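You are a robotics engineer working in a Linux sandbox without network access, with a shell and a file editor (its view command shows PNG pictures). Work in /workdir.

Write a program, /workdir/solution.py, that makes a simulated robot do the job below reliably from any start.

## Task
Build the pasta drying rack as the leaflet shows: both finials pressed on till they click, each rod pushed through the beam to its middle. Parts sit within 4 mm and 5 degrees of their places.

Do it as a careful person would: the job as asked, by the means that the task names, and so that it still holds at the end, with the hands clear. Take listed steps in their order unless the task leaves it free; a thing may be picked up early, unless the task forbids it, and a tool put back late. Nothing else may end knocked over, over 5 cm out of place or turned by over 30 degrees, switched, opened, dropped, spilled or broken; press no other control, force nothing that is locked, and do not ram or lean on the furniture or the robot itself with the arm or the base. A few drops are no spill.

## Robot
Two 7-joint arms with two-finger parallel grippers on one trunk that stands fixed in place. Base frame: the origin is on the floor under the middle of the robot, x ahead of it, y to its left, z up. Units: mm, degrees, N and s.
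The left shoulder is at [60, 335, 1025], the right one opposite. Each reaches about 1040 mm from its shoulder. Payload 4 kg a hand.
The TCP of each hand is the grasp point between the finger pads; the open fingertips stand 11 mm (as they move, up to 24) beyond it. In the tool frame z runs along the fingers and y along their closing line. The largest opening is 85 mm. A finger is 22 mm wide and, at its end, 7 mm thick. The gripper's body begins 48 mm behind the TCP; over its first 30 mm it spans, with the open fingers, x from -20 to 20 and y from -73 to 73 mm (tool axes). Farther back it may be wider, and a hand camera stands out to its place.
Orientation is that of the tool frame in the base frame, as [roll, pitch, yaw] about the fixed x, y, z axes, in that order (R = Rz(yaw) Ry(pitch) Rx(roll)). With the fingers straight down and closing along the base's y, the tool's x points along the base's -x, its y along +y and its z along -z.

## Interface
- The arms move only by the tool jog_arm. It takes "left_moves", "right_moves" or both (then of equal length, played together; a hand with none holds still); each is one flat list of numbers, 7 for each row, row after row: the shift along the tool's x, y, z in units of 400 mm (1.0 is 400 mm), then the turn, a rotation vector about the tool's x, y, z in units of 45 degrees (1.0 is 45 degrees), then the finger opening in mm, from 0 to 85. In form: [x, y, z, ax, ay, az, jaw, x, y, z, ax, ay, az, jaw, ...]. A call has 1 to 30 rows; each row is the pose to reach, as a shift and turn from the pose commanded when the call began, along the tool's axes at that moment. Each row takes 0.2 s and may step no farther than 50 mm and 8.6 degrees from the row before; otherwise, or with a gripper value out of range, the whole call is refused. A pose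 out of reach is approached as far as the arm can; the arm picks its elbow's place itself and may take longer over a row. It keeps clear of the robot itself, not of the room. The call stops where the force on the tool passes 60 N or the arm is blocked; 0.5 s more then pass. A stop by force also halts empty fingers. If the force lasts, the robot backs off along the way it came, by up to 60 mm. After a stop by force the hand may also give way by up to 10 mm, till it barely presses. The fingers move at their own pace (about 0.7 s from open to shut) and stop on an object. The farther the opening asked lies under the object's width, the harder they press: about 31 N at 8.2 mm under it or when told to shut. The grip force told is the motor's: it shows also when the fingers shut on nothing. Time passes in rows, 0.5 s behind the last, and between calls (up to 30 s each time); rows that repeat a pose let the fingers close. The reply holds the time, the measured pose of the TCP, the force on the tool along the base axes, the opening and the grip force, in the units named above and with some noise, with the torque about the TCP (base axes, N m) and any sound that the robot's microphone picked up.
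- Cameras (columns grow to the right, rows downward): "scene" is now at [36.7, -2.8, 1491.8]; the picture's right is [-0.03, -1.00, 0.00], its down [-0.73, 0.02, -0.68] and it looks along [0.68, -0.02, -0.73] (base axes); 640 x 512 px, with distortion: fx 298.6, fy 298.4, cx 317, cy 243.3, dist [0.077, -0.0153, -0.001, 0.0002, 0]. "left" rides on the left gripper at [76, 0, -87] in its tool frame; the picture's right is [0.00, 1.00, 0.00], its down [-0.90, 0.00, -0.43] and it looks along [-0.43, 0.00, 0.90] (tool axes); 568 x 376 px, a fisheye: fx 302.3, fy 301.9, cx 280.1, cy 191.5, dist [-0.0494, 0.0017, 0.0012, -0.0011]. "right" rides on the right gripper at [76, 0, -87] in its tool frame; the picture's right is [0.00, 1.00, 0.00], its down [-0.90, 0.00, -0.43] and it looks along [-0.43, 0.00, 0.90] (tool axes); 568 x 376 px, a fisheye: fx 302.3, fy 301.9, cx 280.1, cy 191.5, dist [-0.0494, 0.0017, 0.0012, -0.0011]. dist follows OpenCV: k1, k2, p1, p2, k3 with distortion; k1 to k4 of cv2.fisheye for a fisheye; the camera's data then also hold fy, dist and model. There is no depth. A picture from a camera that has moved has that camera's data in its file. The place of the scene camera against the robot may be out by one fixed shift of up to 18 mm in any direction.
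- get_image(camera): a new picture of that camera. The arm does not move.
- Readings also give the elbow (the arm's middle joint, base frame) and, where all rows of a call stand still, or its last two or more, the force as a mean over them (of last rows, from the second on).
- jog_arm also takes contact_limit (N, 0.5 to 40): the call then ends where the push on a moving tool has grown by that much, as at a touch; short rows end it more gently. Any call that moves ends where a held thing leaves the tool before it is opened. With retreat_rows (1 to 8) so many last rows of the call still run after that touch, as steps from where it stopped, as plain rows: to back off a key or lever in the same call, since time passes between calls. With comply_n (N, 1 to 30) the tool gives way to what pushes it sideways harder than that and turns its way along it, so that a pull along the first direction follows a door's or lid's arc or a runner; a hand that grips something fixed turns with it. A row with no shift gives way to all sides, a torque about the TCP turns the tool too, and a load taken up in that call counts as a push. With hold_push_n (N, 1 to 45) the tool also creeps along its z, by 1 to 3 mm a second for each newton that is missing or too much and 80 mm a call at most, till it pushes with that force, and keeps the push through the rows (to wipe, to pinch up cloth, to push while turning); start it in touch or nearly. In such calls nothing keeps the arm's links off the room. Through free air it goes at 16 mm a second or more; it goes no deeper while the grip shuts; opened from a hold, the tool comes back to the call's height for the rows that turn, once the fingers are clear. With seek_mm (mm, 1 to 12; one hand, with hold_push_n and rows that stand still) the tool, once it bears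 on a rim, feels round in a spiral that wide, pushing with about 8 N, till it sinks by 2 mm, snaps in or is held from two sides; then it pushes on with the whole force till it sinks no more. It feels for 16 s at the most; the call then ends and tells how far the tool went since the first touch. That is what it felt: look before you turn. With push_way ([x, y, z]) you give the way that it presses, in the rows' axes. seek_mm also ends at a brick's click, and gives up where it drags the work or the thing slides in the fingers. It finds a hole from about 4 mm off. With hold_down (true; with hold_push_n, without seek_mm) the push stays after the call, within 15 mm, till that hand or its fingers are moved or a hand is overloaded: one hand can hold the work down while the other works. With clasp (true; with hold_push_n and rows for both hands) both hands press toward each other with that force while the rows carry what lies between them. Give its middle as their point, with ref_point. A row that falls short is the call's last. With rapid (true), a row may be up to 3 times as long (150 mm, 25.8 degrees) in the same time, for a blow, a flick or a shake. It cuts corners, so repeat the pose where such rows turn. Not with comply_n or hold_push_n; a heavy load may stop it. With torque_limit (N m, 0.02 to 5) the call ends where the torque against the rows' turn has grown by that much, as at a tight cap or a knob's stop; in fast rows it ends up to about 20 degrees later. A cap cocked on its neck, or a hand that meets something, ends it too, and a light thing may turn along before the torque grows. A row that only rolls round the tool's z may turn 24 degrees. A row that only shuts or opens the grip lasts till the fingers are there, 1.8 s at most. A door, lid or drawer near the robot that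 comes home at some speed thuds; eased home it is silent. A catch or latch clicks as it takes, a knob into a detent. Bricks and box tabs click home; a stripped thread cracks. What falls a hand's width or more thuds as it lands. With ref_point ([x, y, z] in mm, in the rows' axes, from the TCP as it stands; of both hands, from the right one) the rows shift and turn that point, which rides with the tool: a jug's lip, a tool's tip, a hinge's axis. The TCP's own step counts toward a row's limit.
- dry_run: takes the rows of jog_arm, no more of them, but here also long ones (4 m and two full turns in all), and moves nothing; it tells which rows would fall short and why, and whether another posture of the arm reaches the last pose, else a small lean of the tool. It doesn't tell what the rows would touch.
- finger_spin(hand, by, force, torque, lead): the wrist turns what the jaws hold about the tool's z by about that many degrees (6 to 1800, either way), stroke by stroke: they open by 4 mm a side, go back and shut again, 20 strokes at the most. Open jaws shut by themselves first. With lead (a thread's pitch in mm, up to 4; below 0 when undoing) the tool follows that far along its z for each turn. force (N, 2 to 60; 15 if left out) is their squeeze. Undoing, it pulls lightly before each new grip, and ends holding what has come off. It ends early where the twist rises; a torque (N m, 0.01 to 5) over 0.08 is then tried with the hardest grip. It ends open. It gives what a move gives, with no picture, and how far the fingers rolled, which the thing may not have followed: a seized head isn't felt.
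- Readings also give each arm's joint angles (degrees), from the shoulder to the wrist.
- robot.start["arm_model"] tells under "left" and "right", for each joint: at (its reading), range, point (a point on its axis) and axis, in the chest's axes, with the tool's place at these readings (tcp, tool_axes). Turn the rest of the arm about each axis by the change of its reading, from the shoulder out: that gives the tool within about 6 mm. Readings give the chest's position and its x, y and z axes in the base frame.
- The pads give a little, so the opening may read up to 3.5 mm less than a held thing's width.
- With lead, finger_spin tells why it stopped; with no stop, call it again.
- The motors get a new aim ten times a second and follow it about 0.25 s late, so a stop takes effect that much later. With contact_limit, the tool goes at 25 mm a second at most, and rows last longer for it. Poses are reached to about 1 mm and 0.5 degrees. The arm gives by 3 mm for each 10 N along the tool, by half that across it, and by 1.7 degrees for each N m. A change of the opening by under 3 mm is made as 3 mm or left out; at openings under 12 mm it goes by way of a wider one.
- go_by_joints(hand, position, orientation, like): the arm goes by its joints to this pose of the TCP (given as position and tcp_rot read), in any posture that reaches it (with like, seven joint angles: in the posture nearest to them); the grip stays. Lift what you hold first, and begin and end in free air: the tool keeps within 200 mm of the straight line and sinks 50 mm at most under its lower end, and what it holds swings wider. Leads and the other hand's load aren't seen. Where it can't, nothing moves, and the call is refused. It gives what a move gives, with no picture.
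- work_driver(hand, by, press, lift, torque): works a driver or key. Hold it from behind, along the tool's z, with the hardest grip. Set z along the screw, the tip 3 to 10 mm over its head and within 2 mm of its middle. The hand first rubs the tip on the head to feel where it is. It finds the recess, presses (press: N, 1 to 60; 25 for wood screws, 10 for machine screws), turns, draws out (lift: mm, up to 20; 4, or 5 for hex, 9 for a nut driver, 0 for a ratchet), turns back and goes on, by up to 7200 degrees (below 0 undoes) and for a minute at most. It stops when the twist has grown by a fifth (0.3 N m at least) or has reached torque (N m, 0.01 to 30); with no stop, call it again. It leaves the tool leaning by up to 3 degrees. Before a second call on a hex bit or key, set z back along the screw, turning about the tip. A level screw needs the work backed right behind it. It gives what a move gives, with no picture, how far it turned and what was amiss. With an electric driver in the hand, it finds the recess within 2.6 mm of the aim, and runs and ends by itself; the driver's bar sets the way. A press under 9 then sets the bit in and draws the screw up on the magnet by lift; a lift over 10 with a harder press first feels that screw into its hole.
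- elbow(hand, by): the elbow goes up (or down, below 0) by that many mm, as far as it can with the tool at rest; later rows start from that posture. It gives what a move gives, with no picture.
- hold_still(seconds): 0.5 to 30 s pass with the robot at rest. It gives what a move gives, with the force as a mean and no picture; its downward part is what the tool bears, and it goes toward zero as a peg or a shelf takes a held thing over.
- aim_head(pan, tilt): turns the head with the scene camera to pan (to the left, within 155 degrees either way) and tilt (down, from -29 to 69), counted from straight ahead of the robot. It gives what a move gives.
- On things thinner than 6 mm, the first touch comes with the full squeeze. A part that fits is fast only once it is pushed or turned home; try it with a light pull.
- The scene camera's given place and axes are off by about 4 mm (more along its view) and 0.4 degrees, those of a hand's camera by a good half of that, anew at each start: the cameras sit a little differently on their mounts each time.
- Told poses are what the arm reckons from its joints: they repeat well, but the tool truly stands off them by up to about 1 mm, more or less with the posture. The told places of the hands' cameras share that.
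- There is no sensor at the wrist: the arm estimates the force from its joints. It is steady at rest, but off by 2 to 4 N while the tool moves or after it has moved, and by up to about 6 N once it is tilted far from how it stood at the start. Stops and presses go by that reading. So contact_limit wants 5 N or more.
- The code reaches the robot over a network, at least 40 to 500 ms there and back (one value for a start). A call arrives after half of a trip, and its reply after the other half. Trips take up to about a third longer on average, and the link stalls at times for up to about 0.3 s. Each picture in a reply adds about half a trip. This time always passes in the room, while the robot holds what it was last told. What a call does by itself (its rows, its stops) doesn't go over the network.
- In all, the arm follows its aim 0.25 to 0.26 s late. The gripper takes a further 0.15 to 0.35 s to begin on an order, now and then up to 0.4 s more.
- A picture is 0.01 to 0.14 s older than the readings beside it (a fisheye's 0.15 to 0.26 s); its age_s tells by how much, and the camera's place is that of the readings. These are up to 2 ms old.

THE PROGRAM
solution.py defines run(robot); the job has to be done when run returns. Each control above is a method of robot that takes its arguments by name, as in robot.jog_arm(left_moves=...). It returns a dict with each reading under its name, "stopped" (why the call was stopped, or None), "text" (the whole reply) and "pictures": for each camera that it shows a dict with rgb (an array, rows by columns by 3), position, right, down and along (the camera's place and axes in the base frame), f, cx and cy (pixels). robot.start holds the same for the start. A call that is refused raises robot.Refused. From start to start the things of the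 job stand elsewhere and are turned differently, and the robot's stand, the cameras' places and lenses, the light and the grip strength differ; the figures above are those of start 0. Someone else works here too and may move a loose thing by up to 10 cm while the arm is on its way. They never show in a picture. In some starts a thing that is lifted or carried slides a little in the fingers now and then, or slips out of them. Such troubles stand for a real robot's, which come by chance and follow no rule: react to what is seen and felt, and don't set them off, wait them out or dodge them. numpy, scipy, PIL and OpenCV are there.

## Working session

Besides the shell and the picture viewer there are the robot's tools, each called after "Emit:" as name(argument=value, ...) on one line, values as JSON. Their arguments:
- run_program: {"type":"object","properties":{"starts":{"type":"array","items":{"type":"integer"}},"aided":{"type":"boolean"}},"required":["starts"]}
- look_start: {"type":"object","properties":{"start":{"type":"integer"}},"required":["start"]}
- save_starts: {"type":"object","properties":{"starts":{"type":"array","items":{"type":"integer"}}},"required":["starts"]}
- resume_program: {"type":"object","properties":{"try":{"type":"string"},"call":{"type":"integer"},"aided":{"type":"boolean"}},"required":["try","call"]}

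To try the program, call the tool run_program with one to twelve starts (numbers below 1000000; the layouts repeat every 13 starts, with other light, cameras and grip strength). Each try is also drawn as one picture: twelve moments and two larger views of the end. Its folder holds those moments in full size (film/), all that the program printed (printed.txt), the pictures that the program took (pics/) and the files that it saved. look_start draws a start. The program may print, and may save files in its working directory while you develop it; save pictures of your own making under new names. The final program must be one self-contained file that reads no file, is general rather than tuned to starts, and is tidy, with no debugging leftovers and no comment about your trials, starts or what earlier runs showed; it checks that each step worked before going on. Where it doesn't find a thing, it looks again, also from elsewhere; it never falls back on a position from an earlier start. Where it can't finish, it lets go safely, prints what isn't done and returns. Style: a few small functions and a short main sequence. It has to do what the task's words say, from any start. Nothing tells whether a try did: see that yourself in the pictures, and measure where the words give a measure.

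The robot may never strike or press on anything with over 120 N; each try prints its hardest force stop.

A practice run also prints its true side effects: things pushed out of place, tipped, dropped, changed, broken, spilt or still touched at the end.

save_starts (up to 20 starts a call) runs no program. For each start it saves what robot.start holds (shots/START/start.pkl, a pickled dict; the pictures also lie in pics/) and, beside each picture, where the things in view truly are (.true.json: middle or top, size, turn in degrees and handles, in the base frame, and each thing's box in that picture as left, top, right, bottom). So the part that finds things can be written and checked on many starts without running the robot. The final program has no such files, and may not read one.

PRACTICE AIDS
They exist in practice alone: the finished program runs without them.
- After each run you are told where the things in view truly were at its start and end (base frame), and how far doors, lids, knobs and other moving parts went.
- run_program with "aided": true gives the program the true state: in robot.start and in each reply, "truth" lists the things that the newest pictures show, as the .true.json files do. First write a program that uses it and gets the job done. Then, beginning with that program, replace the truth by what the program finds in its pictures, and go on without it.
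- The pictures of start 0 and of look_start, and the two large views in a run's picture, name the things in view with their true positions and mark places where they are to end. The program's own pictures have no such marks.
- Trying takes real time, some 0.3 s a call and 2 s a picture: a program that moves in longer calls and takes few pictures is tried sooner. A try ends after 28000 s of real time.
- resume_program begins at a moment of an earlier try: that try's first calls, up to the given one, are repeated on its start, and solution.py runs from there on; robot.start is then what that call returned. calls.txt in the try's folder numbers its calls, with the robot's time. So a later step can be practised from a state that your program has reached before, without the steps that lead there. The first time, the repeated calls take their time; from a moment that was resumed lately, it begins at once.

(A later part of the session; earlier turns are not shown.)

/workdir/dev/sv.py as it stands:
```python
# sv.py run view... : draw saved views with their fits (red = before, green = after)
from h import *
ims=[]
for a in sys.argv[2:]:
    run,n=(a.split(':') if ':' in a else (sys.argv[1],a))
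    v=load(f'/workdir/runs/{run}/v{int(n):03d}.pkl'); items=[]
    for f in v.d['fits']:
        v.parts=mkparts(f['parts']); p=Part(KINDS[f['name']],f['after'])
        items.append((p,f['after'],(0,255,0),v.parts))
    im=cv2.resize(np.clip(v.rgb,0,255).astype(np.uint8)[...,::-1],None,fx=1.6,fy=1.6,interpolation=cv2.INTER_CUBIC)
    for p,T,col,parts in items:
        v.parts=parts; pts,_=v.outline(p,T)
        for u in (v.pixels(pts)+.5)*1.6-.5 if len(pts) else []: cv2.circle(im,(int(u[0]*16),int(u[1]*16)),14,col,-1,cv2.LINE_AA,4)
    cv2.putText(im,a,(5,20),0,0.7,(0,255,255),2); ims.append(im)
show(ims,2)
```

```bash
cd /workdir; grep -n 'STEP\|TROUBLE\|heard\|HEARD' runs/024_start12/log.txt | cut -c1-60 | tr '\n' ';'; echo; c(){ sed 's/ q\[[^]]*\]//; s/, /,/g; s/  */ /g' | cut -c1-${1:-170}; }; awk '/^STEP/{s=$2} s==6' runs/024_start12/log.txt | grep -v ' gbj\|look v' | sed 's/| fin[^|]*//g' | awk '/^ *T /{n=split($0,a,"|"); print a[1] "|" a[n]; next} {print}' | c 140
```

```text
32:STEP 0 upright 17;66:STEP 1 upright 41;101:STEP 2 beam 66;139:STEP 3 finial 94;171:   250.8 l move [333.4, 712.5, 973.8] F[-0.1, -0.5, 15.2;179:STEP 4 finial 124;207:   295.0 l move [569.6, 527.4, 974.0] F[-1.4, 1.3, 13.7];215:STEP 5 rod 150;294:STEP 6 rod 208;455:STEP 7 rod 323;568:STEP 8 rod 405;670:STEP 9 rod 480;736:STEP 10 rod 528;781:STEP 11 rod 560;825:STEP 12 rod 591;826:TROUBLE no rod is within reach;842:STEP 12 rod 604;843:TROUBLE no rod is within reach;858:STEP 12 rod 616;859:TROUBLE no rod is within reach;
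STEP 6 rod 208
 405.8 l move [103.8,776.0,808.6] F[1.8,-1.3,1.1] w27.5/0.1 e[0.3,-0.8,-1.1,-0.0,0.0,0.1] 
 T bea [453,621,932] -38 0 [917,947] | rod [361,692,932] 142 90 [926,937] 
 fit v37 rod share 0.95 weak 0.82 d[0.1,0.7,0.3,-0.0,0.0,0.2] at [147.1,810.4,756.3]
 408.6 l move [103.4,777.7,807.5] F[1.8,0.0,-0.1] w27.5/0.0 e[-0.5,0.5,0.1,0.1,0.0,-0.1] 
 410.9 l move [102.8,777.3,770.4] F[2.5,-1.0,2.0] w27.5/0.1 e[0.5,0.5,-0.4,0.2,-0.0,-0.2] cl 
 412.3 l move [103.1,776.9,770.6] F[2.1,-0.4,0.7] w11.6/29.1 
 415.1 l move [103.4,777.1,859.3] F[2.0,-0.8,-0.5] w11.6/29.0 e[-0.2,-0.0,0.4,-0.0,0.0,0.0] 
 425.2 l move [341.4,585.2,998.3] F[-2.1,0.9,-0.4] w11.6/28.6 e[0.2,-0.0,-0.4,-0.1,0.1,-0.1] 
 T bea [453,621,932] -38 0 [917,947] | rod [305,543,985] 142 90 [977,992] 
 fit v38 beam share 0.95 weak 0.89 d[0.1,0.5,-1.0,-0.0,0.1,-0.0] at [450.5,620.1,931.0]
 fit v38 rod share 0.84 weak 0.73 d[-1.5,-0.3,-0.4,0.0,-0.1,0.0] at [303.5,542.9,985.0]
 fit v38 rod share 0.84 weak 0.69 d[-2.0,-0.3,0.5,0.1,-0.6,0.1] at [303.3,542.9,984.4]
 428.9 l move [346.2,615.3,944.1] F[0.8,-0.2,0.2] w11.6/28.7 e[-0.7,-0.5,0.1,0.2,-0.4,0.1] 
 T bea [453,621,932] -38 0 [917,947] | rod [310,573,931] 142 90 [923,939] 
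 fit v39 beam share 0.93 weak 0.82 d[0.4,0.0,-0.9,-0.0,0.1,0.0] at [451.0,620.2,931.1]
 fit v39 rod share 0.89 weak 0.82 d[-0.4,-0.1,0.0,-0.0,-0.0,0.1] at [308.3,572.7,931.5]
 fit v39 rod share 0.87 weak 0.66 d[-2.5,-0.0,0.9,-0.0,0.2,0.1] at [306.9,571.7,929.8]
 431.9 l move [348.4,616.0,944.5] F[-2.3,-0.4,-0.6] w11.6/28.5 e[0.6,0.2,0.5,-0.1,0.1,-0.0] 
 433.7 l move [358.9,630.0,945.6] F[-2.9,-2.5,1.1] w11.6/29.2 e[-1.2,-0.4,-1.5,-0.1,0.2,-0.0] cl 
 T bea [457,627,932] -38 2 [917,948] | rod [323,589,931] 142 90 [924,939] 
 fit v40 beam share 0.76 weak 0.21 d[2.3,6.9,2.0,-0.1,0.2,-0.2] at [453.3,627.0,934.0]
 436.8 l move [349.2,616.8,943.7] F[0.0,-0.3,-1.0] w11.6/28.8 e[0.7,0.3,1.1,0.1,-0.2,0.1] 
 437.9 l move [348.3,615.7,946.7] F[-0.2,0.6,-2.6] w11.6/28.5 e[0.4,-0.2,0.2,-0.0,-0.2,0.1] 
 T bea [453,621,932] -38 0 [917,947] | rod [311,574,933] 142 90 [926,940] 
 fit v41 beam share 0.94 weak 0.77 d[0.2,0.2,-0.8,-0.0,0.1,0.0] at [451.2,620.4,931.2]
 fit v41 rod share 0.72 weak 0.17 d[-0.5,-0.2,0.0,0.0,-0.0,0.0] at [309.6,573.1,933.4]
 fit v41 rod share 0.87 weak 0.67 d[-2.2,-0.2,0.9,0.0,-0.2,0.0] at [308.6,572.4,932.0]
 440.8 l move [349.3,616.0,948.6] F[-1.4,-1.1,-2.5] w11.6/28.9 e[-0.4,-0.3,-0.3,-0.2,0.1,-0.0] 
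 442.8 l move [361.6,631.4,948.2] F[-3.0,-3.1,-1.8] w11.6/28.9 e[-0.8,-0.0,-0.2,0.4,0.1,0.1] cl 
 T bea [459,628,933] -38 3 [917,949] | rod [325,590,934] 142 89 [926,942] 
 fit v42 beam share 0.71 weak 0.23 d[3.2,8.4,3.5,-0.1,0.2,-0.3] at [454.3,628.8,935.5]
 445.8 l move [349.6,616.8,948.7] F[0.3,-0.2,0.0] w11.6/29.0 e[0.8,-0.3,0.3,0.0,-0.0,-0.1] 
 446.8 l move [348.9,616.4,945.2] F[-1.2,-0.9,2.1] w11.6/28.7 e[-0.1,-0.0,-0.8,-0.1,-0.0,-0.1] 
 T bea [453,621,932] -38 0 [917,947] | rod [312,575,931] 142 90 [923,939] 
 fit v43 beam share 0.95 weak 0.76 d[0.2,-0.0,-0.8,0.0,0.1,-0.0] at [451.3,620.3,931.2]
 fit v43 rod share 0.84 weak 0.83 d[0.2,0.1,0.1,-0.0,0.0,0.0] at [309.6,573.2,930.1]
 fit v43 rod share 0.83 weak 0.64 d[0.1,0.1,0.6,-0.1,0.0,0.1] at [309.6,573.3,929.7]
 449.8 l move [349.2,616.4,943.9] F[-1.4,-0.5,1.0] w11.6/29.0 e[-0.3,0.5,0.4,-0.2,-0.0,-0.1] 
 452.0 l move [358.8,629.7,945.2] F[-2.3,-0.5,0.8] w11.6/28.8 e[-3.1,-0.4,-2.1,-0.1,-0.0,-0.1] cl stopped in row 6 (left hand): the force on
 T bea [457,626,932] -38 2 [917,948] | rod [322,588,931] 142 90 [923,939] 
 fit v44 beam share 0.87 weak 0.68 d[3.4,5.6,1.9,-0.1,0.1,-0.2] at [454.8,625.9,933.9]
 455.1 l move [350.0,616.5,943.6] F[-0.4,1.1,0.2] w11.6/29.1 e[0.5,0.6,0.4,-0.0,-0.0,-0.0] 
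 456.0 l move [349.5,615.6,950.5] F[-0.1,0.9,-2.1] w11.6/28.4 e[-0.5,-0.5,-0.3,0.4,-0.2,0.4] 
 T bea [453,621,932] -38 0 [917,947] | rod [312,574,937] 142 90 [929,944] 
 fit v45 beam share 0.94 weak 0.85 d[-0.0,0.2,-0.9,0.0,0.1,0.0] at [451.3,620.5,931.1]
 fit v45 rod share 0.90 weak 0.86 d[-0.1,0.0,-0.0,-0.0,-0.0,0.0] at [309.8,572.8,935.7]
 fit v45 rod share 0.89 weak 0.77 d[-0.3,0.0,0.0,-0.0,0.4,0.0] at [309.7,572.9,935.3]
 458.9 l move [350.0,616.4,950.4] F[-2.8,-0.7,-0.3] w11.6/28.8 e[0.2,-0.5,0.0,-0.2,0.1,-0.0] 
 460.8 l move [362.4,631.0,949.8] F[-4.6,-3.6,-0.4] w11.6/28.6 e[-0.8,0.5,-0.0,-0.1,-0.0,0.0] cl 
 T bea [459,629,933] -38 3 [917,949] | rod [325,589,936] 142 90 [928,943] 
 fit v46 beam share 0.65 weak 0.26 d[4.2,8.3,2.9,0.0,0.2,-0.3] at [455.5,628.9,934.9]
 463.8 l move [350.7,616.6,950.5] F[-0.1,0.8,0.7] w11.6/28.7 e[0.6,0.4,0.1,-0.0,0.0,0.1] 
 464.8 l move [348.7,617.7,943.0] F[-0.9,0.6,2.4] w11.6/29.0 e[0.5,-0.3,-0.2,-0.0,0.1,-0.3] 
 T bea [453,621,932] -38 0 [917,947] | rod [313,576,929] 143 89 [921,937] 
 fit v47 beam share 0.94 weak 0.76 d[0.0,-0.1,-0.8,-0.0,0.1,-0.0] at [451.3,620.4,931.2]
 fit v47 rod share 0.88 weak 0.84 d[-0.2,-0.0,-0.1,0.0,-0.0,-0.0] at [309.7,574.3,927.8]
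 fit v47 rod share 0.88 weak 0.77 d[-0.2,-0.0,-0.2,0.0,0.1,-0.0] at [309.7,574.3,927.7]
 467.7 l move [348.2,617.4,942.3] F[-1.2,0.9,0.4] w11.6/29.3 e[-0.4,-0.4,0.2,-0.2,0.2,0.0] 
 469.8 l move [358.0,628.6,942.1] F[-0.8,-2.0,-0.8] w11.6/28.9 e[-5.1,0.4,-2.0,0.4,0.2,0.1] cl stopped in row 6 (left hand): the force on th
 T bea [457,626,932] -38 2 [917,948] | rod [321,587,928] 142 89 [919,936] 
 fit v48 beam share 0.76 weak 0.31 d[1.8,6.1,2.0,-0.1,0.2,-0.1] at [453.1,626.5,934.0]
 473.0 l move [348.3,617.9,942.7] F[1.3,0.3,0.2] w11.6/28.8 e[0.6,-0.3,-0.1,0.1,-0.1,0.0] 
 474.0 l move [351.2,615.6,945.9] F[-1.2,1.1,-1.8] w11.6/29.0 e[0.1,0.0,0.1,-0.1,-0.0,0.1] 
 T bea [453,621,932] -38 0 [917,947] | rod [314,574,932] 142 90 [924,940] 
 fit v49 beam share 0.95 weak 0.86 d[-0.0,0.3,-0.6,0.0,0.1,0.0] at [451.3,620.7,931.4]
 fit v49 rod share 0.84 weak 0.83 d[0.2,-0.2,0.1,0.0,0.0,0.0] at [311.4,572.6,930.8]
 fit v49 rod share 0.83 weak 0.63 d[0.0,-0.2,0.5,0.1,0.0,0.0] at [311.3,572.7,930.4]
 476.9 l move [351.1,615.5,945.8] F[-1.3,1.1,-2.1] w11.6/28.4 e[-0.2,0.0,0.3,-0.1,0.1,0.1] 
 479.2 l move [361.8,630.0,946.2] F[-0.9,-1.9,-0.6] w11.6/28.6 e[-1.8,-0.6,-0.8,-0.0,-0.1,-0.1] cl stopped in row 6 (left hand): the force o
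 T bea [455,622,932] -38 1 [917,947] | rod [325,588,932] 142 90 [924,940] 
 fit v50 beam share 0.89 weak 0.61 d[1.2,1.3,1.2,0.0,0.1,0.0] at [452.5,622.0,933.2]
 482.4 l move [369.3,638.7,946.2] F[-1.7,-0.2,-0.3] w11.6/28.3 e[0.5,-0.0,0.1,0.1,-0.1,-0.1] cl 
 483.9 l move [369.4,638.4,946.3] F[-1.5,-0.8,0.0] w27.5/0.0 
 486.3 l move [361.6,586.5,1042.3] F[-1.2,-0.9,-1.7] w27.5/0.0 e[0.7,0.0,0.4,-0.1,0.0,0.1] 
 T bea [454,621,932] -38 0 [917,947] | rod [332,597,929] 143 88 [918,940] 
 fit v51 beam share 0.87 weak 0.77 d[-0.0,-0.9,-0.4,-0.0,0.0,0.0] at [451.3,619.8,931.6]
 fit v51 rod share 1.00 weak 1.00 d[-1.3,-0.1,-0.0,-0.0,0.0,-0.1] at [327.4,595.1,926.8]
 fit v51 rod share 1.00 weak 1.00 d[-0.5,-0.1,0.0,-0.0,0.0,-0.1] at [327.1,594.9,926.5]
 491.9 l move [281.2,535.7,978.0] F[0.0,0.1,1.0] w27.5/0.1 e[0.1,0.4,0.0,0.1,-0.1,0.0] 
 T bea [454,621,932] -38 0 [917,947] | rod [332,597,929] 143 88 [918,940] 
 fit v52 rod share 0.88 weak 0.74 d[1.0,-0.7,0.0,-0.0,-0.0,0.6] at [329.0,594.6,926.5]
 494.6 l move [283.2,535.4,977.4] F[0.2,-0.6,1.4] w27.5/0.1 e[0.0,-0.2,0.7,-0.0,-0.1,0.1] 
 497.0 l move [283.6,535.0,940.9] F[1.6,-0.3,3.0] w27.5/0.1 e[0.2,0.3,-0.8,-0.0,-0.1,0.1] cl 
 498.4 l move [283.6,535.0,941.0] F[1.0,-0.3,2.7] w11.6/28.8 
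 499.4 l move [283.0,536.9,954.6] F[3.0,0.0,-0.5] w11.6/28.8 e[-0.5,0.8,1.1,-0.3,0.4,-0.3] 
 505.2 l move [337.4,608.8,952.0] F[2.3,1.0,-4.3] w11.6/28.8 e[-5.2,-0.6,-0.1,0.2,0.0,0.0] cl stopped in row 24 (left hand): the force on th
 506.2 l move [336.7,607.5,949.5] F[-0.4,-0.2,-2.1] w11.6/29.2 e[-0.8,-0.3,-0.4,0.2,-0.7,0.0] 
 507.5 l move [337.0,607.5,950.2] F[0.3,-0.8,-0.6] w20.4/0.0 
 509.9 l move [330.3,597.7,1058.5] F[2.0,0.3,-1.9] w20.4/0.0 e[0.2,0.6,0.4,0.2,0.1,0.1] 
 T bea [453,621,932] -38 0 [917,947] | rod [384,667,932] 142 90 [924,939] 
 fit v53 beam share 0.85 weak 0.78 d[-0.5,-0.5,0.3,-0.0,0.0,-0.1] at [450.8,619.3,932.3]
 fit v53 rod share 0.94 weak 0.82 d[1.4,0.2,-0.0,0.0,-0.0,-0.1] at [382.7,666.5,932.3]
 fit v53 rod share 0.94 weak 0.82 d[0.0,0.2,-0.0,0.0,-0.0,-0.1] at [382.7,666.5,932.3]
 517.9 l move [336.2,607.8,983.7] F[-0.8,0.1,0.8] w20.4/0.1 e[0.1,-0.3,0.1,-0.1,0.1,0.2] 
 T bea [453,621,932] -38 0 [917,947] | rod [384,667,932] 142 90 [924,939] 
 fit v54 rod share 0.98 weak 0.93 d[-0.1,0.0,-0.0,0.0,0.0,0.1] at [382.6,666.4,932.3]
 520.9 l move [336.3,607.4,983.9] F[-0.9,-0.2,-0.2] w20.4/0.1 e[0.0,-0.1,-0.1,0.1,0.2,-0.1] 
 523.4 l move [336.4,608.0,946.0] F[-0.6,-0.8,2.2] w20.4/0.0 e[0.5,-0.4,0.0,0.2,-0.3,-0.0] cl 
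 524.7 l move [336.5,607.9,946.2] F[-0.4,-1.1,1.9] w11.6/28.7 
 525.7 l move [337.0,607.7,948.5] F[-1.6,1.4,-0.6] w11.6/28.7 e[-0.2,-0.0,0.7,-0.2,0.1,0.2] 
 526.9 l move [339.9,610.9,948.7] F[-1.9,-1.1,-0.4] w11.6/28.3 e[-0.6,0.3,0.1,-0.0,0.0,-0.2] cl 
 528.0 l move [339.4,610.3,946.5] F[1.2,1.0,0.4] w11.6/29.0 e[0.1,0.3,-0.7,-0.1,-0.3,-0.0] 
 T bea [453,621,932] -38 0 [917,947] | rod [386,670,932] 142 90 [924,940] 
 fit v55 beam share 0.97 weak 0.86 d[0.3,0.8,-0.6,-0.0,0.1,0.0] at [451.2,620.1,931.4]
 531.2 l move [339.4,610.7,946.1] F[1.7,0.3,1.1] w20.7/0.1 
 533.6 l move [310.5,574.5,1046.5] F[0.0,1.2,-1.8] w20.7/0.1 e[-0.1,-0.2,-0.6,0.0,0.1,-0.1] 
 T bea [453,621,932] -38 0 [917,947] | rod [386,670,932] 142 90 [924,939] 
 fit v56 beam share 0.93 weak 0.88 d[-0.7,-0.1,-0.9,-0.0,0.0,-0.1] at [450.5,620.0,931.1]
 fit v56 rod share 0.91 weak 0.88 d[-1.0,-0.2,-0.0,-0.0,-0.0,-0.2] at [384.2,668.9,931.1]
 fit v56 rod share 0.92 weak 0.89 d[-0.0,-0.2,-0.0,-0.0,-0.0,-0.2] at [384.2,668.9,931.1]
 538.6 l move [337.9,610.8,982.5] F[-0.7,-0.7,-1.4] w20.7/0.0 e[0.6,-0.4,0.4,0.1,0.2,0.3] 
 T bea [453,621,932] -38 0 [917,947] | rod [386,670,932] 142 90 [924,939] 
 fit v57 rod share 0.98 weak 0.93 d[0.7,-0.1,-0.0,-0.0,-0.0,-0.0] at [384.7,669.4,931.1]
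 541.5 l move [338.2,610.6,982.4] F[-2.3,-0.3,-1.2] w20.7/0.0 e[-0.0,-0.1,0.2,-0.0,0.0,-0.3] 
 543.9 l move [337.6,610.9,945.1] F[0.6,2.4,2.6] w20.7/0.1 e[0.2,-0.7,-0.5,-0.2,-0.0,0.0] cl 
 545.3 l move [337.8,610.8,945.2] F[0.9,2.2,2.5] w11.6/28.8 
 546.3 l move [338.7,609.9,948.0] F[-0.6,1.4,0.7] w11.6/28.3 e[-0.6,0.7,-0.4,0.3,0.1,-0.1] 
 547.3 l move [339.3,612.9,947.7] F[-1.4,-1.0,2.5] w11.6/29.1 e[0.3,-0.7,0.2,-0.2,0.3,-0.1] cl 
 548.3 l move [339.7,611.7,944.9] F[-2.3,0.6,5.0] w11.6/28.5 e[-0.1,0.4,-0.4,0.1,0.0,0.0] 
 T bea [453,622,932] -38 0 [917,947] | rod [387,672,932] 142 90 [924,940] 
 fit v58 beam share 0.98 weak 0.94 d[0.7,0.7,-0.6,-0.0,0.1,0.1] at [451.3,620.7,931.4]
 551.6 l move [339.7,611.5,944.8] F[-0.6,0.3,2.8] w20.4/0.0 
 554.0 l move [311.2,575.5,1044.3] F[-0.1,0.3,-0.3] w20.4/0.0 e[0.4,-0.4,0.4,-0.1,-0.2,0.1] 
 T bea [453,621,932] -38 0 [917,947] | rod [387,671,932] 142 90 [924,939] 
 fit v59 beam share 0.94 weak 0.86 d[-0.8,-0.5,-1.0,-0.0,0.1,0.0] at [450.5,620.2,931.0]
 fit v59 rod share 0.94 weak 0.91 d[0.5,-0.4,-0.0,-0.0,-0.0,-0.3] at [385.5,670.4,931.1]
 fit v59 rod share 0.93 weak 0.90 d[-0.0,-0.4,-0.0,-0.0,-0.0,-0.3] at [385.5,670.3,931.1]
```

```bash
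cd /workdir; c(){ sed 's/ q\[[^]]*\]//; s/, /,/g; s/  */ /g' | cut -c1-${1:-170}; }; sed -n '1060,1204p' runs/024_start4/log.txt | grep -v ' gbj\|look v' | awk '/^ *T /{n=split($0,a,"|"); s=a[1]; for(i=2;i<=n;i++) if (a[i] ~ /fin/) s=s "|" a[i]; print s; next} {print}' | c 140
```

```text
 fit v140 rod share 0.99 weak 0.99 d[0.0,-0.0,-0.0,0.0,0.0,-1.6] at [762.4,-142.0,932.7]
 1191.2 r move [590.3,30.5,1165.6] F[-1.5,-0.3,1.0] w85.3/0.1 
 T bea [794,-34,932] -107 0 [917,947] | fin [837,110,961] 109 0 [947,975] | fin [751,-178,961] 149 0 [948,975]
 fit v141 beam share 0.88 weak 0.74 d[-3.7,-0.7,-1.3,-0.0,0.0,-0.0] at [793.1,-32.4,930.7]
 fit v141 rod share 0.83 weak 0.45 d[-1.9,-0.2,-0.0,0.0,-0.0,2.1] at [824.1,78.7,930.7]
 fit v141 rod share 0.85 weak 0.61 d[0.0,-0.1,-0.0,0.0,-0.0,2.1] at [824.1,78.6,930.7]
 fit v141 rod share 0.89 weak 0.69 d[2.1,-0.3,-0.0,-0.0,-0.0,0.9] at [818.6,45.8,930.7]
 fit v141 rod share 0.90 weak 0.76 d[0.2,-0.3,-0.0,-0.0,-0.0,1.0] at [818.7,45.7,930.7]
 fit v141 rod share 0.79 weak 0.16 d[2.7,-0.2,-0.0,0.0,-0.0,0.7] at [810.1,13.9,930.7]
 fit v141 rod share 0.80 weak 0.32 d[0.1,-0.2,-0.0,0.0,-0.0,0.7] at [810.2,13.9,930.7]
 fit v141 rod share 1.00 weak 1.00 d[2.4,-0.3,-0.0,-0.0,0.0,0.4] at [800.1,-17.7,930.7]
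 fit v141 rod share 1.00 weak 1.00 d[0.2,-0.3,-0.0,-0.0,0.0,0.4] at [800.3,-17.7,930.7]
 fit v141 rod share 0.92 weak 0.87 d[5.2,-0.2,0.0,-0.0,0.0,0.4] at [792.4,-49.7,930.8]
 fit v141 rod share 0.86 weak 0.74 d[0.1,-0.2,0.0,0.0,0.0,0.4] at [792.6,-49.7,930.8]
 fit v141 rod share 0.70 weak 0.15 d[2.4,-0.2,0.0,-0.0,-0.0,0.3] at [780.6,-80.6,930.8]
 fit v141 rod share 0.70 weak 0.28 d[0.1,-0.2,0.0,-0.0,-0.0,0.3] at [780.7,-80.6,930.8]
 fit v141 rod share 0.87 weak 0.82 d[2.5,-0.2,0.0,-0.0,0.0,-1.3] at [769.8,-111.7,930.8]
 fit v141 rod share 0.88 weak 0.84 d[0.2,-0.1,0.0,-0.0,-0.0,-1.3] at [769.9,-111.8,930.8]
 fit v141 rod share 0.79 weak 0.42 d[-1.1,-0.1,0.0,0.0,-0.0,-1.5] at [757.6,-142.4,930.8]
 fit v141 rod share 0.79 weak 0.53 d[-0.1,-0.1,0.0,0.0,-0.0,-1.5] at [757.5,-142.4,930.8]
STEP 3 finial 749
 T bea [794,-34,932] -107 0 [917,947] | fin [837,110,961] 109 0 [947,975] | fin [751,-178,961] 149 0 [948,975]
 fit v142 beam share 0.82 weak 0.70 d[0.7,1.3,-0.5,0.0,-0.0,0.1] at [793.8,-31.2,931.5]
 fit v142 finial share 1.00 weak 1.00 d[-1.3,-0.7,-1.4,0.0,0.0,-0.0] at [835.6,111.8,959.3]
 1215.9 l move [825.6,115.8,1085.3] F[-0.3,1.7,0.5] w85.3/0.0 e[0.1,0.1,0.2,-0.1,-0.1,0.1] 
 T bea [794,-34,932] -107 0 [917,947] | fin [837,110,961] 109 0 [947,975] | fin [751,-178,961] 149 0 [948,975]
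 fit v143 beam share 0.83 weak 0.67 d[0.4,-3.2,0.1,-0.0,-0.0,-0.1] at [794.3,-34.3,932.1]
 1219.5 l move [826.1,112.9,1011.3] F[-0.3,0.6,0.6] w0.0/35.0 e[0.2,-0.1,-0.4,0.1,0.2,0.3] 
 1221.3 l move [826.0,112.6,998.9] F[-1.6,1.9,6.5] w0.0/32.5 e[2.5,0.2,-4.4,-0.0,0.3,-0.2] cl 
 1222.8 l move [826.3,112.7,998.8] F[-2.3,1.4,10.5] w0.0/33.2 e[2.2,-0.0,-3.3,0.1,0.4,-0.1] 
 1224.3 l move [826.0,112.8,998.8] F[-1.9,1.3,13.9] w0.0/33.4 e[1.9,-0.0,-3.5,-0.0,0.2,0.3] 
 1225.8 l move [826.0,112.9,998.7] F[-2.2,1.2,17.5] w0.0/32.7 e[1.9,-0.1,-3.4,-0.0,0.5,0.3] 
 1227.3 l move [826.3,112.8,998.7] F[-2.4,1.6,21.3] w0.0/33.0 e[2.2,-0.1,-3.4,0.2,0.3,-0.1] 
 1228.8 l move [827.0,112.6,998.6] F[-3.4,2.0,25.0] w0.0/33.0 e[2.8,-0.1,-2.9,-0.2,0.3,-0.1] 
 1230.3 l move [826.2,112.5,998.4] F[-1.8,2.0,27.9] w0.0/32.7 e[2.1,0.2,-3.2,0.2,0.3,-0.1] 
 1231.8 l move [826.4,112.3,998.4] F[-2.3,2.4,31.4] w0.0/32.8 e[2.4,0.4,-3.2,0.1,-0.0,0.0] 
 1233.8 l move [826.9,112.4,998.9] F[-1.3,1.1,2.2] w0.0/33.3 e[3.0,0.1,-3.4,0.0,0.3,0.0] stopped in row 4 (left hand): the arm was blocked; 
 1235.2 l move [826.0,112.9,998.6] F[-0.8,1.2,6.3] w0.0/32.7 e[1.8,-0.1,-3.3,0.2,0.3,0.1] {'stops so far': 1}
 1236.7 l move [826.3,112.9,998.6] F[-1.6,1.6,10.2] w0.0/33.0 e[2.2,-0.2,-3.4,-0.1,0.3,0.0] {'stops so far': 1}
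 1238.2 l move [826.5,112.9,998.6] F[-1.8,1.6,13.5] w0.0/32.9 e[2.3,-0.3,-3.3,-0.1,0.5,0.0] {'stops so far': 1}
 1239.7 l move [826.3,113.0,998.5] F[-1.3,1.2,17.2] w0.0/32.5 e[2.1,-0.3,-3.3,-0.1,0.1,0.1] {'stops so far': 1}
 1241.2 l move [826.3,112.7,998.5] F[-1.4,1.9,20.6] w0.0/33.3 e[2.2,-0.0,-3.3,0.2,-0.0,-0.1] {'stops so far': 1}
 1242.7 l move [826.3,112.8,998.4] F[-2.4,1.6,24.0] w0.0/32.5 e[2.1,-0.1,-3.3,0.2,0.6,-0.1] {'stops so far': 1}
 1244.2 l move [826.1,113.0,998.4] F[-0.9,1.0,27.9] w0.0/32.8 e[2.0,-0.2,-3.5,0.0,0.5,-0.1] {'stops so far': 1}
 1245.7 l move [826.3,112.9,998.4] F[-1.6,1.2,31.5] w0.0/33.7 e[2.2,-0.2,-3.4,-0.0,0.1,-0.1] {'stops so far': 1}
 1247.7 l move [827.1,112.6,998.5] F[-0.6,0.5,2.3] w0.0/33.2 e[2.9,-0.1,-3.0,0.3,0.2,0.3] stopped in row 4 (left hand): the arm was blocked;
 1249.2 l move [826.1,112.7,998.5] F[-0.2,0.8,6.4] w0.0/32.6 e[2.0,0.1,-3.4,-0.0,-0.0,0.1] {'stops so far': 2}
 1251.7 l move [825.4,113.0,1064.9] F[1.0,1.6,-0.8] w0.0/34.3 e[-3.3,-0.1,4.1,0.0,-0.3,-0.1] {'stops so far': 2}
 1252.7 l move [825.6,115.9,1085.3] F[0.7,1.1,-0.8] w0.0/34.8 e[0.1,-0.0,0.2,-0.2,0.2,0.1] {'stops so far': 2}
 1254.4 l move [825.5,115.6,1085.6] F[0.4,1.4,0.1] w85.3/0.1 {'stops so far': 2}
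 T bea [794,-34,932] -107 0 [917,947] | fin [837,110,961] 108 0 [948,975] | fin [751,-178,961] 149 0 [948,975]
 fit v144 beam share 0.90 weak 0.77 d[0.2,-0.4,0.5,-0.0,-0.0,-0.1] at [794.5,-34.7,932.5]
 fit v144 finial share 0.50 weak 0.27 d[-0.2,0.3,-0.1,0.0,0.0,-0.0] at [837.8,109.1,961.4]
TROUBLE the finial is not where it should be
 T bea [794,-34,932] -107 0 [917,947] | fin [837,110,961] 108 0 [948,975] | fin [751,-178,961] 149 0 [948,975]
 T bea [794,-34,932] -107 0 [917,947] | fin [837,110,961] 108 0 [948,975] | fin [751,-178,961] 149 0 [948,975]
 T bea [794,-34,932] -107 0 [917,947] | fin [837,110,961] 108 0 [948,975] | fin [751,-178,961] 149 0 [948,975]
 fit v146 base share 1.00 weak 0.98 d[-2.6,-2.9,-0.3,-0.0,-0.0,-1.0] at [792.2,-33.6,753.2]
STEP 3 finial 795
 T bea [794,-34,932] -107 0 [917,947] | fin [837,110,961] 108 0 [948,975] | fin [751,-178,961] 149 0 [948,975]
 fit v148 beam share 0.85 weak 0.76 d[1.3,2.2,-0.5,0.0,-0.1,-0.1] at [793.4,-31.3,931.5]
 fit v148 finial share 1.00 weak 1.00 d[-1.0,-0.5,-1.1,-0.0,0.0,-0.0] at [835.3,111.9,959.5]
STEP 4 finial 801
 T bea [794,-34,932] -107 0 [917,947] | fin [837,110,961] 108 0 [948,975] | fin [751,-178,961] 149 0 [948,975]
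 fit v149 beam share 0.87 weak 0.77 d[-0.9,-1.4,-0.3,-0.0,-0.0,-0.3] at [792.5,-32.7,931.7]
 fit v149 finial share 1.00 weak 1.00 d[-0.7,-0.3,-0.9,0.0,-0.0,-0.0] at [748.1,-176.5,959.9]
 1325.6 r move [743.7,-178.3,1088.0] F[-2.1,-3.7,1.7] w85.3/0.1 e[0.7,-0.6,0.1,0.2,-0.3,-0.0] {'stops so far': 2}
 T bea [794,-34,932] -107 0 [917,947] | fin [837,110,961] 108 0 [948,975] | fin [751,-178,961] 149 0 [948,975]
 fit v150 beam share 0.71 weak 0.47 d[3.2,1.9,-0.4,0.0,0.0,0.1] at [795.7,-30.8,931.6]
 1329.2 r move [746.2,-177.9,1012.1] F[-1.4,-3.5,1.4] w0.0/33.0 e[-1.0,0.1,0.4,-0.1,0.2,0.1] {'stops so far': 2}
 1330.9 r move [747.3,-177.3,1000.0] F[-1.6,-4.0,7.2] w0.0/33.3 e[1.5,0.1,-4.0,-0.2,0.5,0.1] cl {'stops so far': 2}
 1332.4 r move [747.4,-176.9,999.8] F[-1.5,-4.0,11.6] w0.0/32.6 e[1.6,-0.2,-3.5,-0.2,-0.1,0.1] {'stops so far': 2}
 1333.9 r move [747.1,-177.1,999.8] F[-1.5,-3.5,14.9] w0.0/33.4 e[1.3,-0.1,-3.8,-0.2,0.2,-0.0] {'stops so far': 2}
 1335.4 r move [747.3,-177.2,999.7] F[-2.6,-4.6,18.6] w0.0/33.8 e[1.4,0.1,-3.7,0.1,0.4,-0.3] {'stops so far': 2}
 1336.9 r move [747.3,-177.3,999.6] F[-1.7,-2.5,23.1] w0.0/33.3 e[1.4,0.1,-3.7,-0.1,0.4,0.1] {'stops so far': 2}
 1338.4 r move [747.2,-177.1,999.5] F[-1.4,-4.2,24.8] w0.0/32.2 e[1.4,-0.1,-3.7,-0.2,0.0,0.1] {'stops so far': 2}
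 1339.9 r move [747.2,-177.3,999.5] F[-1.3,-3.9,29.4] w0.0/32.8 e[1.3,0.1,-3.8,-0.1,0.4,0.1] {'stops so far': 2}
 1341.3 r move [747.4,-177.1,999.5] F[-1.1,-3.5,34.7] w0.0/32.9 e[1.6,0.0,-3.7,-0.1,-0.1,-0.0] {'stops so far': 2}
 1342.8 r move [747.1,-177.3,999.5] F[-1.2,-4.1,35.8] w0.0/32.7 e[1.3,0.1,-3.8,-0.1,0.7,-0.0] {'stops so far': 2}
 1344.8 r move [748.2,-177.8,1000.1] F[-0.6,-2.5,2.6] w0.0/33.4 e[2.1,1.0,-4.2,-0.1,0.3,-0.1] stopped in row 4 (right hand): the arm was blo
 1346.3 r move [747.5,-177.3,999.9] F[-0.6,-3.1,6.7] w0.0/33.1 e[1.5,0.2,-3.5,-0.1,0.0,-0.1] {'stops so far': 3}
 1347.8 r move [747.4,-177.2,999.8] F[0.5,-3.9,11.4] w0.0/32.8 e[1.5,0.1,-3.6,-0.2,0.3,-0.1] {'stops so far': 3}
 1349.3 r move [747.0,-177.3,999.8] F[-1.0,-4.0,14.9] w0.0/33.0 e[1.2,0.0,-3.8,-0.0,0.4,-0.0] {'stops so far': 3}
 1350.8 r move [747.2,-177.2,999.7] F[-1.8,-4.8,19.1] w0.0/32.9 e[1.4,0.0,-3.7,-0.1,0.3,-0.0] {'stops so far': 3}
 1352.3 r move [747.5,-177.2,999.6] F[-2.5,-5.0,23.4] w0.0/33.0 e[1.6,0.2,-3.6,0.1,0.2,-0.0] {'stops so far': 3}
 1353.8 r move [747.1,-177.2,999.6] F[-1.4,-4.8,27.3] w0.0/33.5 e[1.3,-0.0,-3.8,-0.0,0.5,-0.0] {'stops so far': 3}
 1355.3 r move [747.1,-177.3,999.5] F[0.8,-4.1,30.1] w0.0/32.6 e[1.2,0.1,-3.7,-0.0,0.1,-0.0] {'stops so far': 3}
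 1356.8 r move [747.4,-177.2,999.5] F[-0.7,-5.9,33.8] w0.0/32.8 e[1.6,0.1,-3.7,-0.1,0.3,-0.0] {'stops so far': 3}
 1358.2 r move [747.3,-177.1,999.4] F[-1.1,-4.7,36.9] w0.0/32.7 e[1.5,-0.0,-3.6,-0.3,0.1,-0.0] {'stops so far': 3}
 1360.7 r move [745.6,-178.3,1033.3] F[-0.9,-2.8,-0.4] w0.0/33.3 e[-11.8,0.1,35.7,1.0,-2.5,0.2] {'stops so far': 3}
 1362.2 r move [743.5,-179.3,1086.4] F[-2.0,-4.0,0.7] w0.0/33.0 e[-0.4,0.2,1.5,0.0,-0.2,0.4] {'stops so far': 3}
 1364.1 r move [743.5,-178.6,1088.6] F[-3.0,-2.6,1.9] w85.3/0.1 {'stops so far': 3}
 T bea [794,-34,932] -107 0 [917,947] | fin [837,110,961] 108 0 [948,975] | fin [751,-178,961] 149 0 [948,975]
 fit v151 beam share 0.71 weak 0.44 d[0.1,0.1,-0.2,0.0,0.0,0.1] at [795.8,-30.8,931.8]
 fit v151 finial share 0.88 weak 0.71 d[0.6,-0.2,0.0,0.0,-0.1,-0.0] at [753.2,-174.6,960.8]
STEP 7 rod 835
 T bea [794,-34,932] -107 0 [917,947] | fin [837,110,961] 108 0 [948,975] | fin [751,-178,961] 149 0 [948,975]
 fit v152 beam share 0.90 weak 0.75 d[-2.1,-0.7,-0.7,0.0,-0.0,-0.0] at [793.8,-31.4,931.3]
 fit v152 rod share 0.82 weak 0.61 d[2.1,-0.4,0.0,-0.0,0.0,0.7] at [812.8,14.2,931.3]
 fit v152 rod share 0.82 weak 0.57 d[0.1,-0.3,0.0,-0.0,0.0,0.8] at [812.9,14.3,931.3]
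 1405.5 l move [740.7,35.1,982.4] F[-0.2,0.5,-0.8] w19.4/0.1 e[-0.4,-0.2,0.2,-0.3,-0.2,-0.2] {'stops so far': 3}
 T bea [794,-34,932] -107 0 [917,947] | fin [837,110,961] 108 0 [948,975] | fin [751,-178,961] 149 0 [948,975]
 fit v153 rod share 0.65 weak 0.23 d[2.4,-1.3,-0.0,-0.0,-0.0,0.5] at [814.9,12.4,931.3]
TROUBLE the rod is not where it should be
 1408.7 l move [710.1,43.6,1033.1] F[0.5,1.0,0.5] w19.4/0.1 e[0.2,0.0,0.1,-0.0,0.1,0.1] {'stops so far': 3}
```

```bash
cd /workdir/dev; python sv.py 024_start4 144 153 141 024_start7:26
```

```text
(no output)
```

View /workdir/pics/a.png

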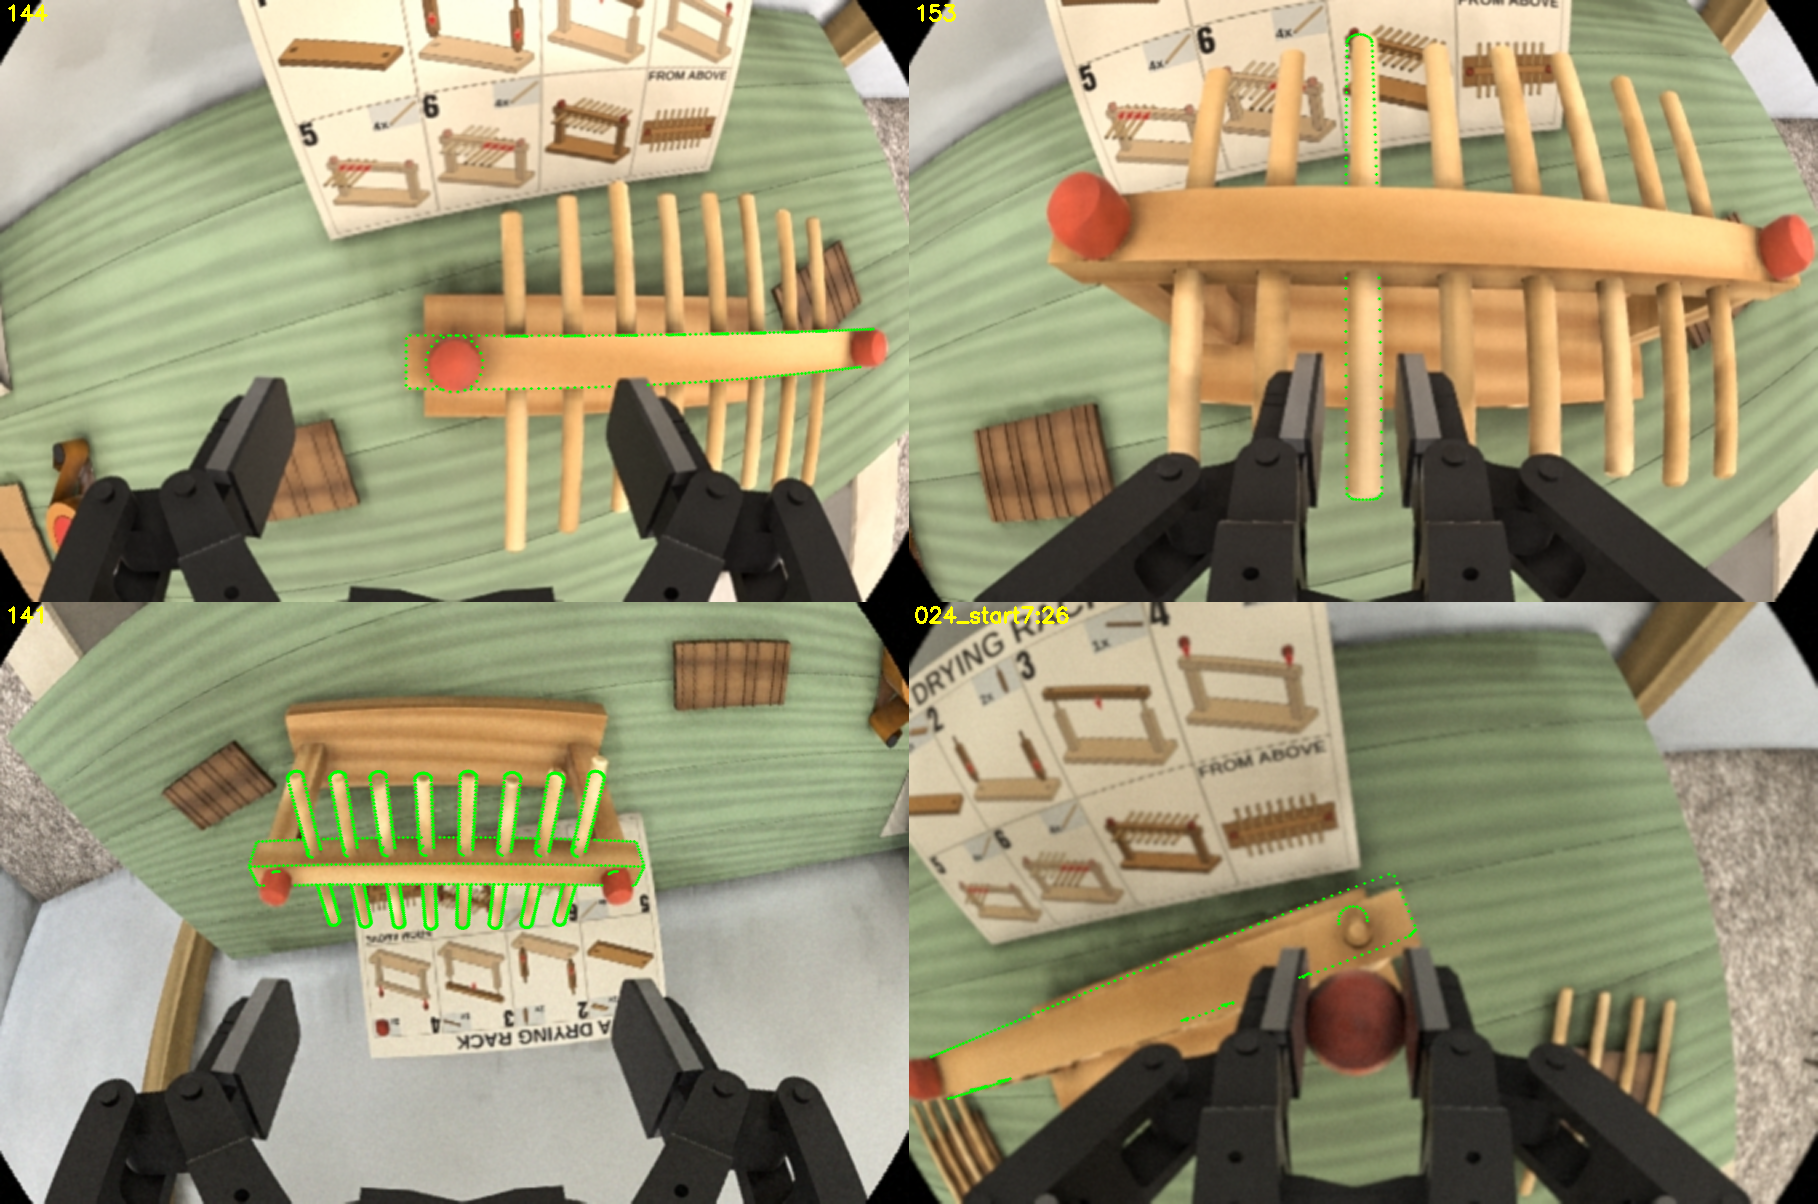

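```bash
cd /workdir/dev; cat t17.py lay.py; sed -n '825,860p' ../runs/024_start12/log.txt | cut -c1-150 | grep -v ' T '
```

```text
from h import *
from functools import partial
def setup(s):
    c=fake(s)
    for a in c.arms: a.stand=a.q; a.jaw=85; a.move=lambda T=None,a=a,**k: moveq(c,a,T)
    for a in c.arms: a.home=a.stand=c.resting_posture(a)
    for t in things(s):
        for k in (BASE,BEAM,UPRIGHT,FINIAL,ROD):
            if k.name in t['name'] and 'rest' not in t['name']:
                at=np.array(t['centre'],float)
                if any(np.linalg.norm(p.pose[:2,3]-at[:2])<3 for p in c.loose+c.built): continue
                T=pose((at[0],at[1],740),(t['yaw']+180)*Z)@k.lying
                if k is BASE:
                    c.built=[Part(BASE,T,np.eye(4))]; c.place_rack(T@pose(turn=180*Z*(T[:3,0]@c.table[:3,0]<0)))
                else: c.loose.append(Part(k,T))
    return c
def moveq(c,a,T):
    if T is not None: c.setq(a,a.solve(T,a.q[None],15)[0][0])
def sim(c,s):
    out=[]; t0=time.time()
    for kind,seat in STEPS:
        t=time.time()
        p=plan_taking(c,[x for x in c.loose if x.kind is kind],partial(seating_cost,c,kind,seat))
        if not p: out.append(kind.name+' NONE'); c.built.append(Part(kind,c.rack@seat,seat)); continue
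        a=p.arm; tag=f"{kind.name[0]}{a.side[0].upper()}{p.grip[:2]}"
        try:
            c.travel(a,p.q)
            for T in p.poses[:3]: a.move(T)
            c.loose.remove(p.part); a.part,a.held=p.part,inv(p.poses[2])@p.at; a.move(p.poses[3])
            cost,pl=plan_seating(c,a,kind,a.held,seat)
            if not pl and kind is BEAM:
                cost,o=plan_offer(c,a,a.held); c.travel(a,o.q); a.stand=a.q; b=a.other
                G=p.part.pose@cross_grip(a); c2,o2=c.reach(b,[G@pose(-120*Z),G]); tag+=f'>{cost:.0f},{c2:.0f}'
                c.travel(b,o2.q); b.move(G); b.part,b.held=p.part,inv(cross_grip(a)); a.part=None; a.move(o.poses[1]); a.stand=a.home; a=b
                cost,pl=plan_seating(c,a,kind,a.held,seat)
            c.travel(a,pl.q)
            for T in pl.poses[:2]: a.move(T)
            if kind is BEAM:
                a.stand=a.q; w=c.face(c.rack@pose(170*Z),[a.other],-45*np.sign(a.other.points[1,1]),30); tag+=' W' if w else ' noW'; a.stand=a.home
            a.move(pl.poses[2]); a.part=None; a.move(pl.poses[3])
            tag+=f':{cost:.0f}'
        except (Trouble,AttributeError,TypeError) as e: tag+=' ERR '+str(e); a.part=None
        p.part.seat=seat; c.built.append(p.part); c.place_rack(c.rack)
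        out.append(tag.replace(' ','') if 'ERR' not in tag else tag)
    print(s,round(time.time()-t0),' '.join(out),flush=True)
if __name__=='__main__':
  for s in map(int,sys.argv[1:]):
    c=setup(s); print(s,len(c.loose),end=' '); sim(c,s)
import json,glob,pickle,numpy as np
def things(s):
    out={}
    for f in sorted(glob.glob(f'/workdir/shots/{s}/pics/*.true.json')):
        for t in json.load(open(f))['things']:
            out[(t['name'],tuple(t['centre']))]=t
    return list(out.values())
if __name__=='__main__':
  for s in range(13):
    st=pickle.load(open(f'/workdir/shots/{s}/start.pkl','rb'))
    print('START',s,'L',st['left_position'],'R',st['right_position'],st['head pan, tilt'])
    T=things(s)
    for n in ('base','beam','upright','finial','rod'):
        print('   ',n,[(int(t['centre'][0]),int(t['centre'][1]),int(t['yaw'])) for t in T if n in t['name']])
STEP 12 rod 591
TROUBLE no rod is within reach
   968.6 l gbj [291.7, 607.1, 1003.5] F[2.1, -3.3, -1.5] w23.6/0.1 q[-28, 21, -5, 100, 32, 81, -128] dq 3  
   971.6 l gbj [159.9, 752.4, 1079.8] F[2.5, -1.1, -0.9] w23.6/0.0 q[-69, 17, 11, 80, -3, 83, -145] dq 4  
   973.6 l move [159.3, 751.5, 1079.7] F[3.0, -0.5, 0.1] w85.2/0.1 q[-69, 17, 11, 80, -3, 83, -145]   
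     look v111
   983.8 l gbj [298.2, 653.3, 1055.3] F[2.6, 1.0, 0.4] w85.2/0.1 q[-72, 18, -25, 84, 7, 84, 2] dq 4  
   992.0 l gbj [386.0, 525.8, 1079.7] F[0.7, 0.9, -0.5] w85.2/0.0 q[-80, 22, -70, 88, 20, 84, 145] dq 0  
     look v112
   996.6 l gbj [514.3, 450.3, 1083.1] F[-1.1, 1.0, 0.9] w85.2/0.2 q[-43, 29, -45, 70, 16, 89, 135] dq 0  
   999.2 l gbj [612.1, 298.9, 1079.9] F[1.0, 1.0, 0.9] w85.2/0.1 q[-7, 37, -22, 51, 13, 94, 124] dq 0  
     look v113
     fit v113 base share 0.92 weak 0.83 d[-1.2, 0.2, 0.1, 0.0, -0.0, 1.0] at [455.4, 621.0, 753.6]
     fit v113 rod share 1.00 weak 1.00 d[2.7, 1.0, 0.1, 0.0, -0.0, -0.4] at [816.5, 374.3, 756.1]
STEP 12 rod 604
TROUBLE no rod is within reach
  1011.8 l gbj [462.7, 618.6, 1076.5] F[3.8, -1.2, 0.1] w85.2/0.0 q[-34, 27, 0, 66, 3, 89, -9] dq 0  
  1019.5 l gbj [159.7, 751.5, 1080.0] F[3.4, 1.3, -0.6] w85.2/0.1 q[-60, 17, 24, 81, -7, 83, -141] dq 2  
     look v114
  1024.3 l gbj [278.3, 658.8, 1042.4] F[-1.0, 1.6, -0.8] w85.2/0.1 q[-17, 28, 64, 86, -22, 90, -145] dq 0  
  1027.2 l gbj [385.8, 525.4, 1079.8] F[0.3, 1.0, -0.4] w85.2/0.1 q[26, 38, 104, 91, -37, 97, -150] dq 0  
     look v115
  1037.1 l gbj [501.5, 452.3, 1043.9] F[0.7, -0.1, 0.1] w85.2/0.1 q[17, 35, 56, 72, -21, 95, -8] dq 3  
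  1045.3 l gbj [612.3, 298.9, 1079.5] F[1.5, -0.3, -0.5] w85.2/0.0 q[8, 34, 12, 53, -7, 93, 136] dq 4  
     look v116
     fit v115 base share 0.99 weak 0.98 d[-1.2, 0.8, 0.1, 0.0, -0.0, 1.1] at [453.7, 619.8, 753.6]
     fit v116 rod share 0.97 weak 0.87 d[1.4, -0.9, 0.0, 0.0, -0.0, -0.5] at [816.9, 377.7, 756.0]
STEP 12 rod 616
TROUBLE no rod is within reach
  1056.3 l gbj [388.3, 711.1, 1057.6] F[2.1, 0.0, 0.2] w85.2/0.3 q[-40, 27, 16, 70, -7, 84, 33] dq 0  
```

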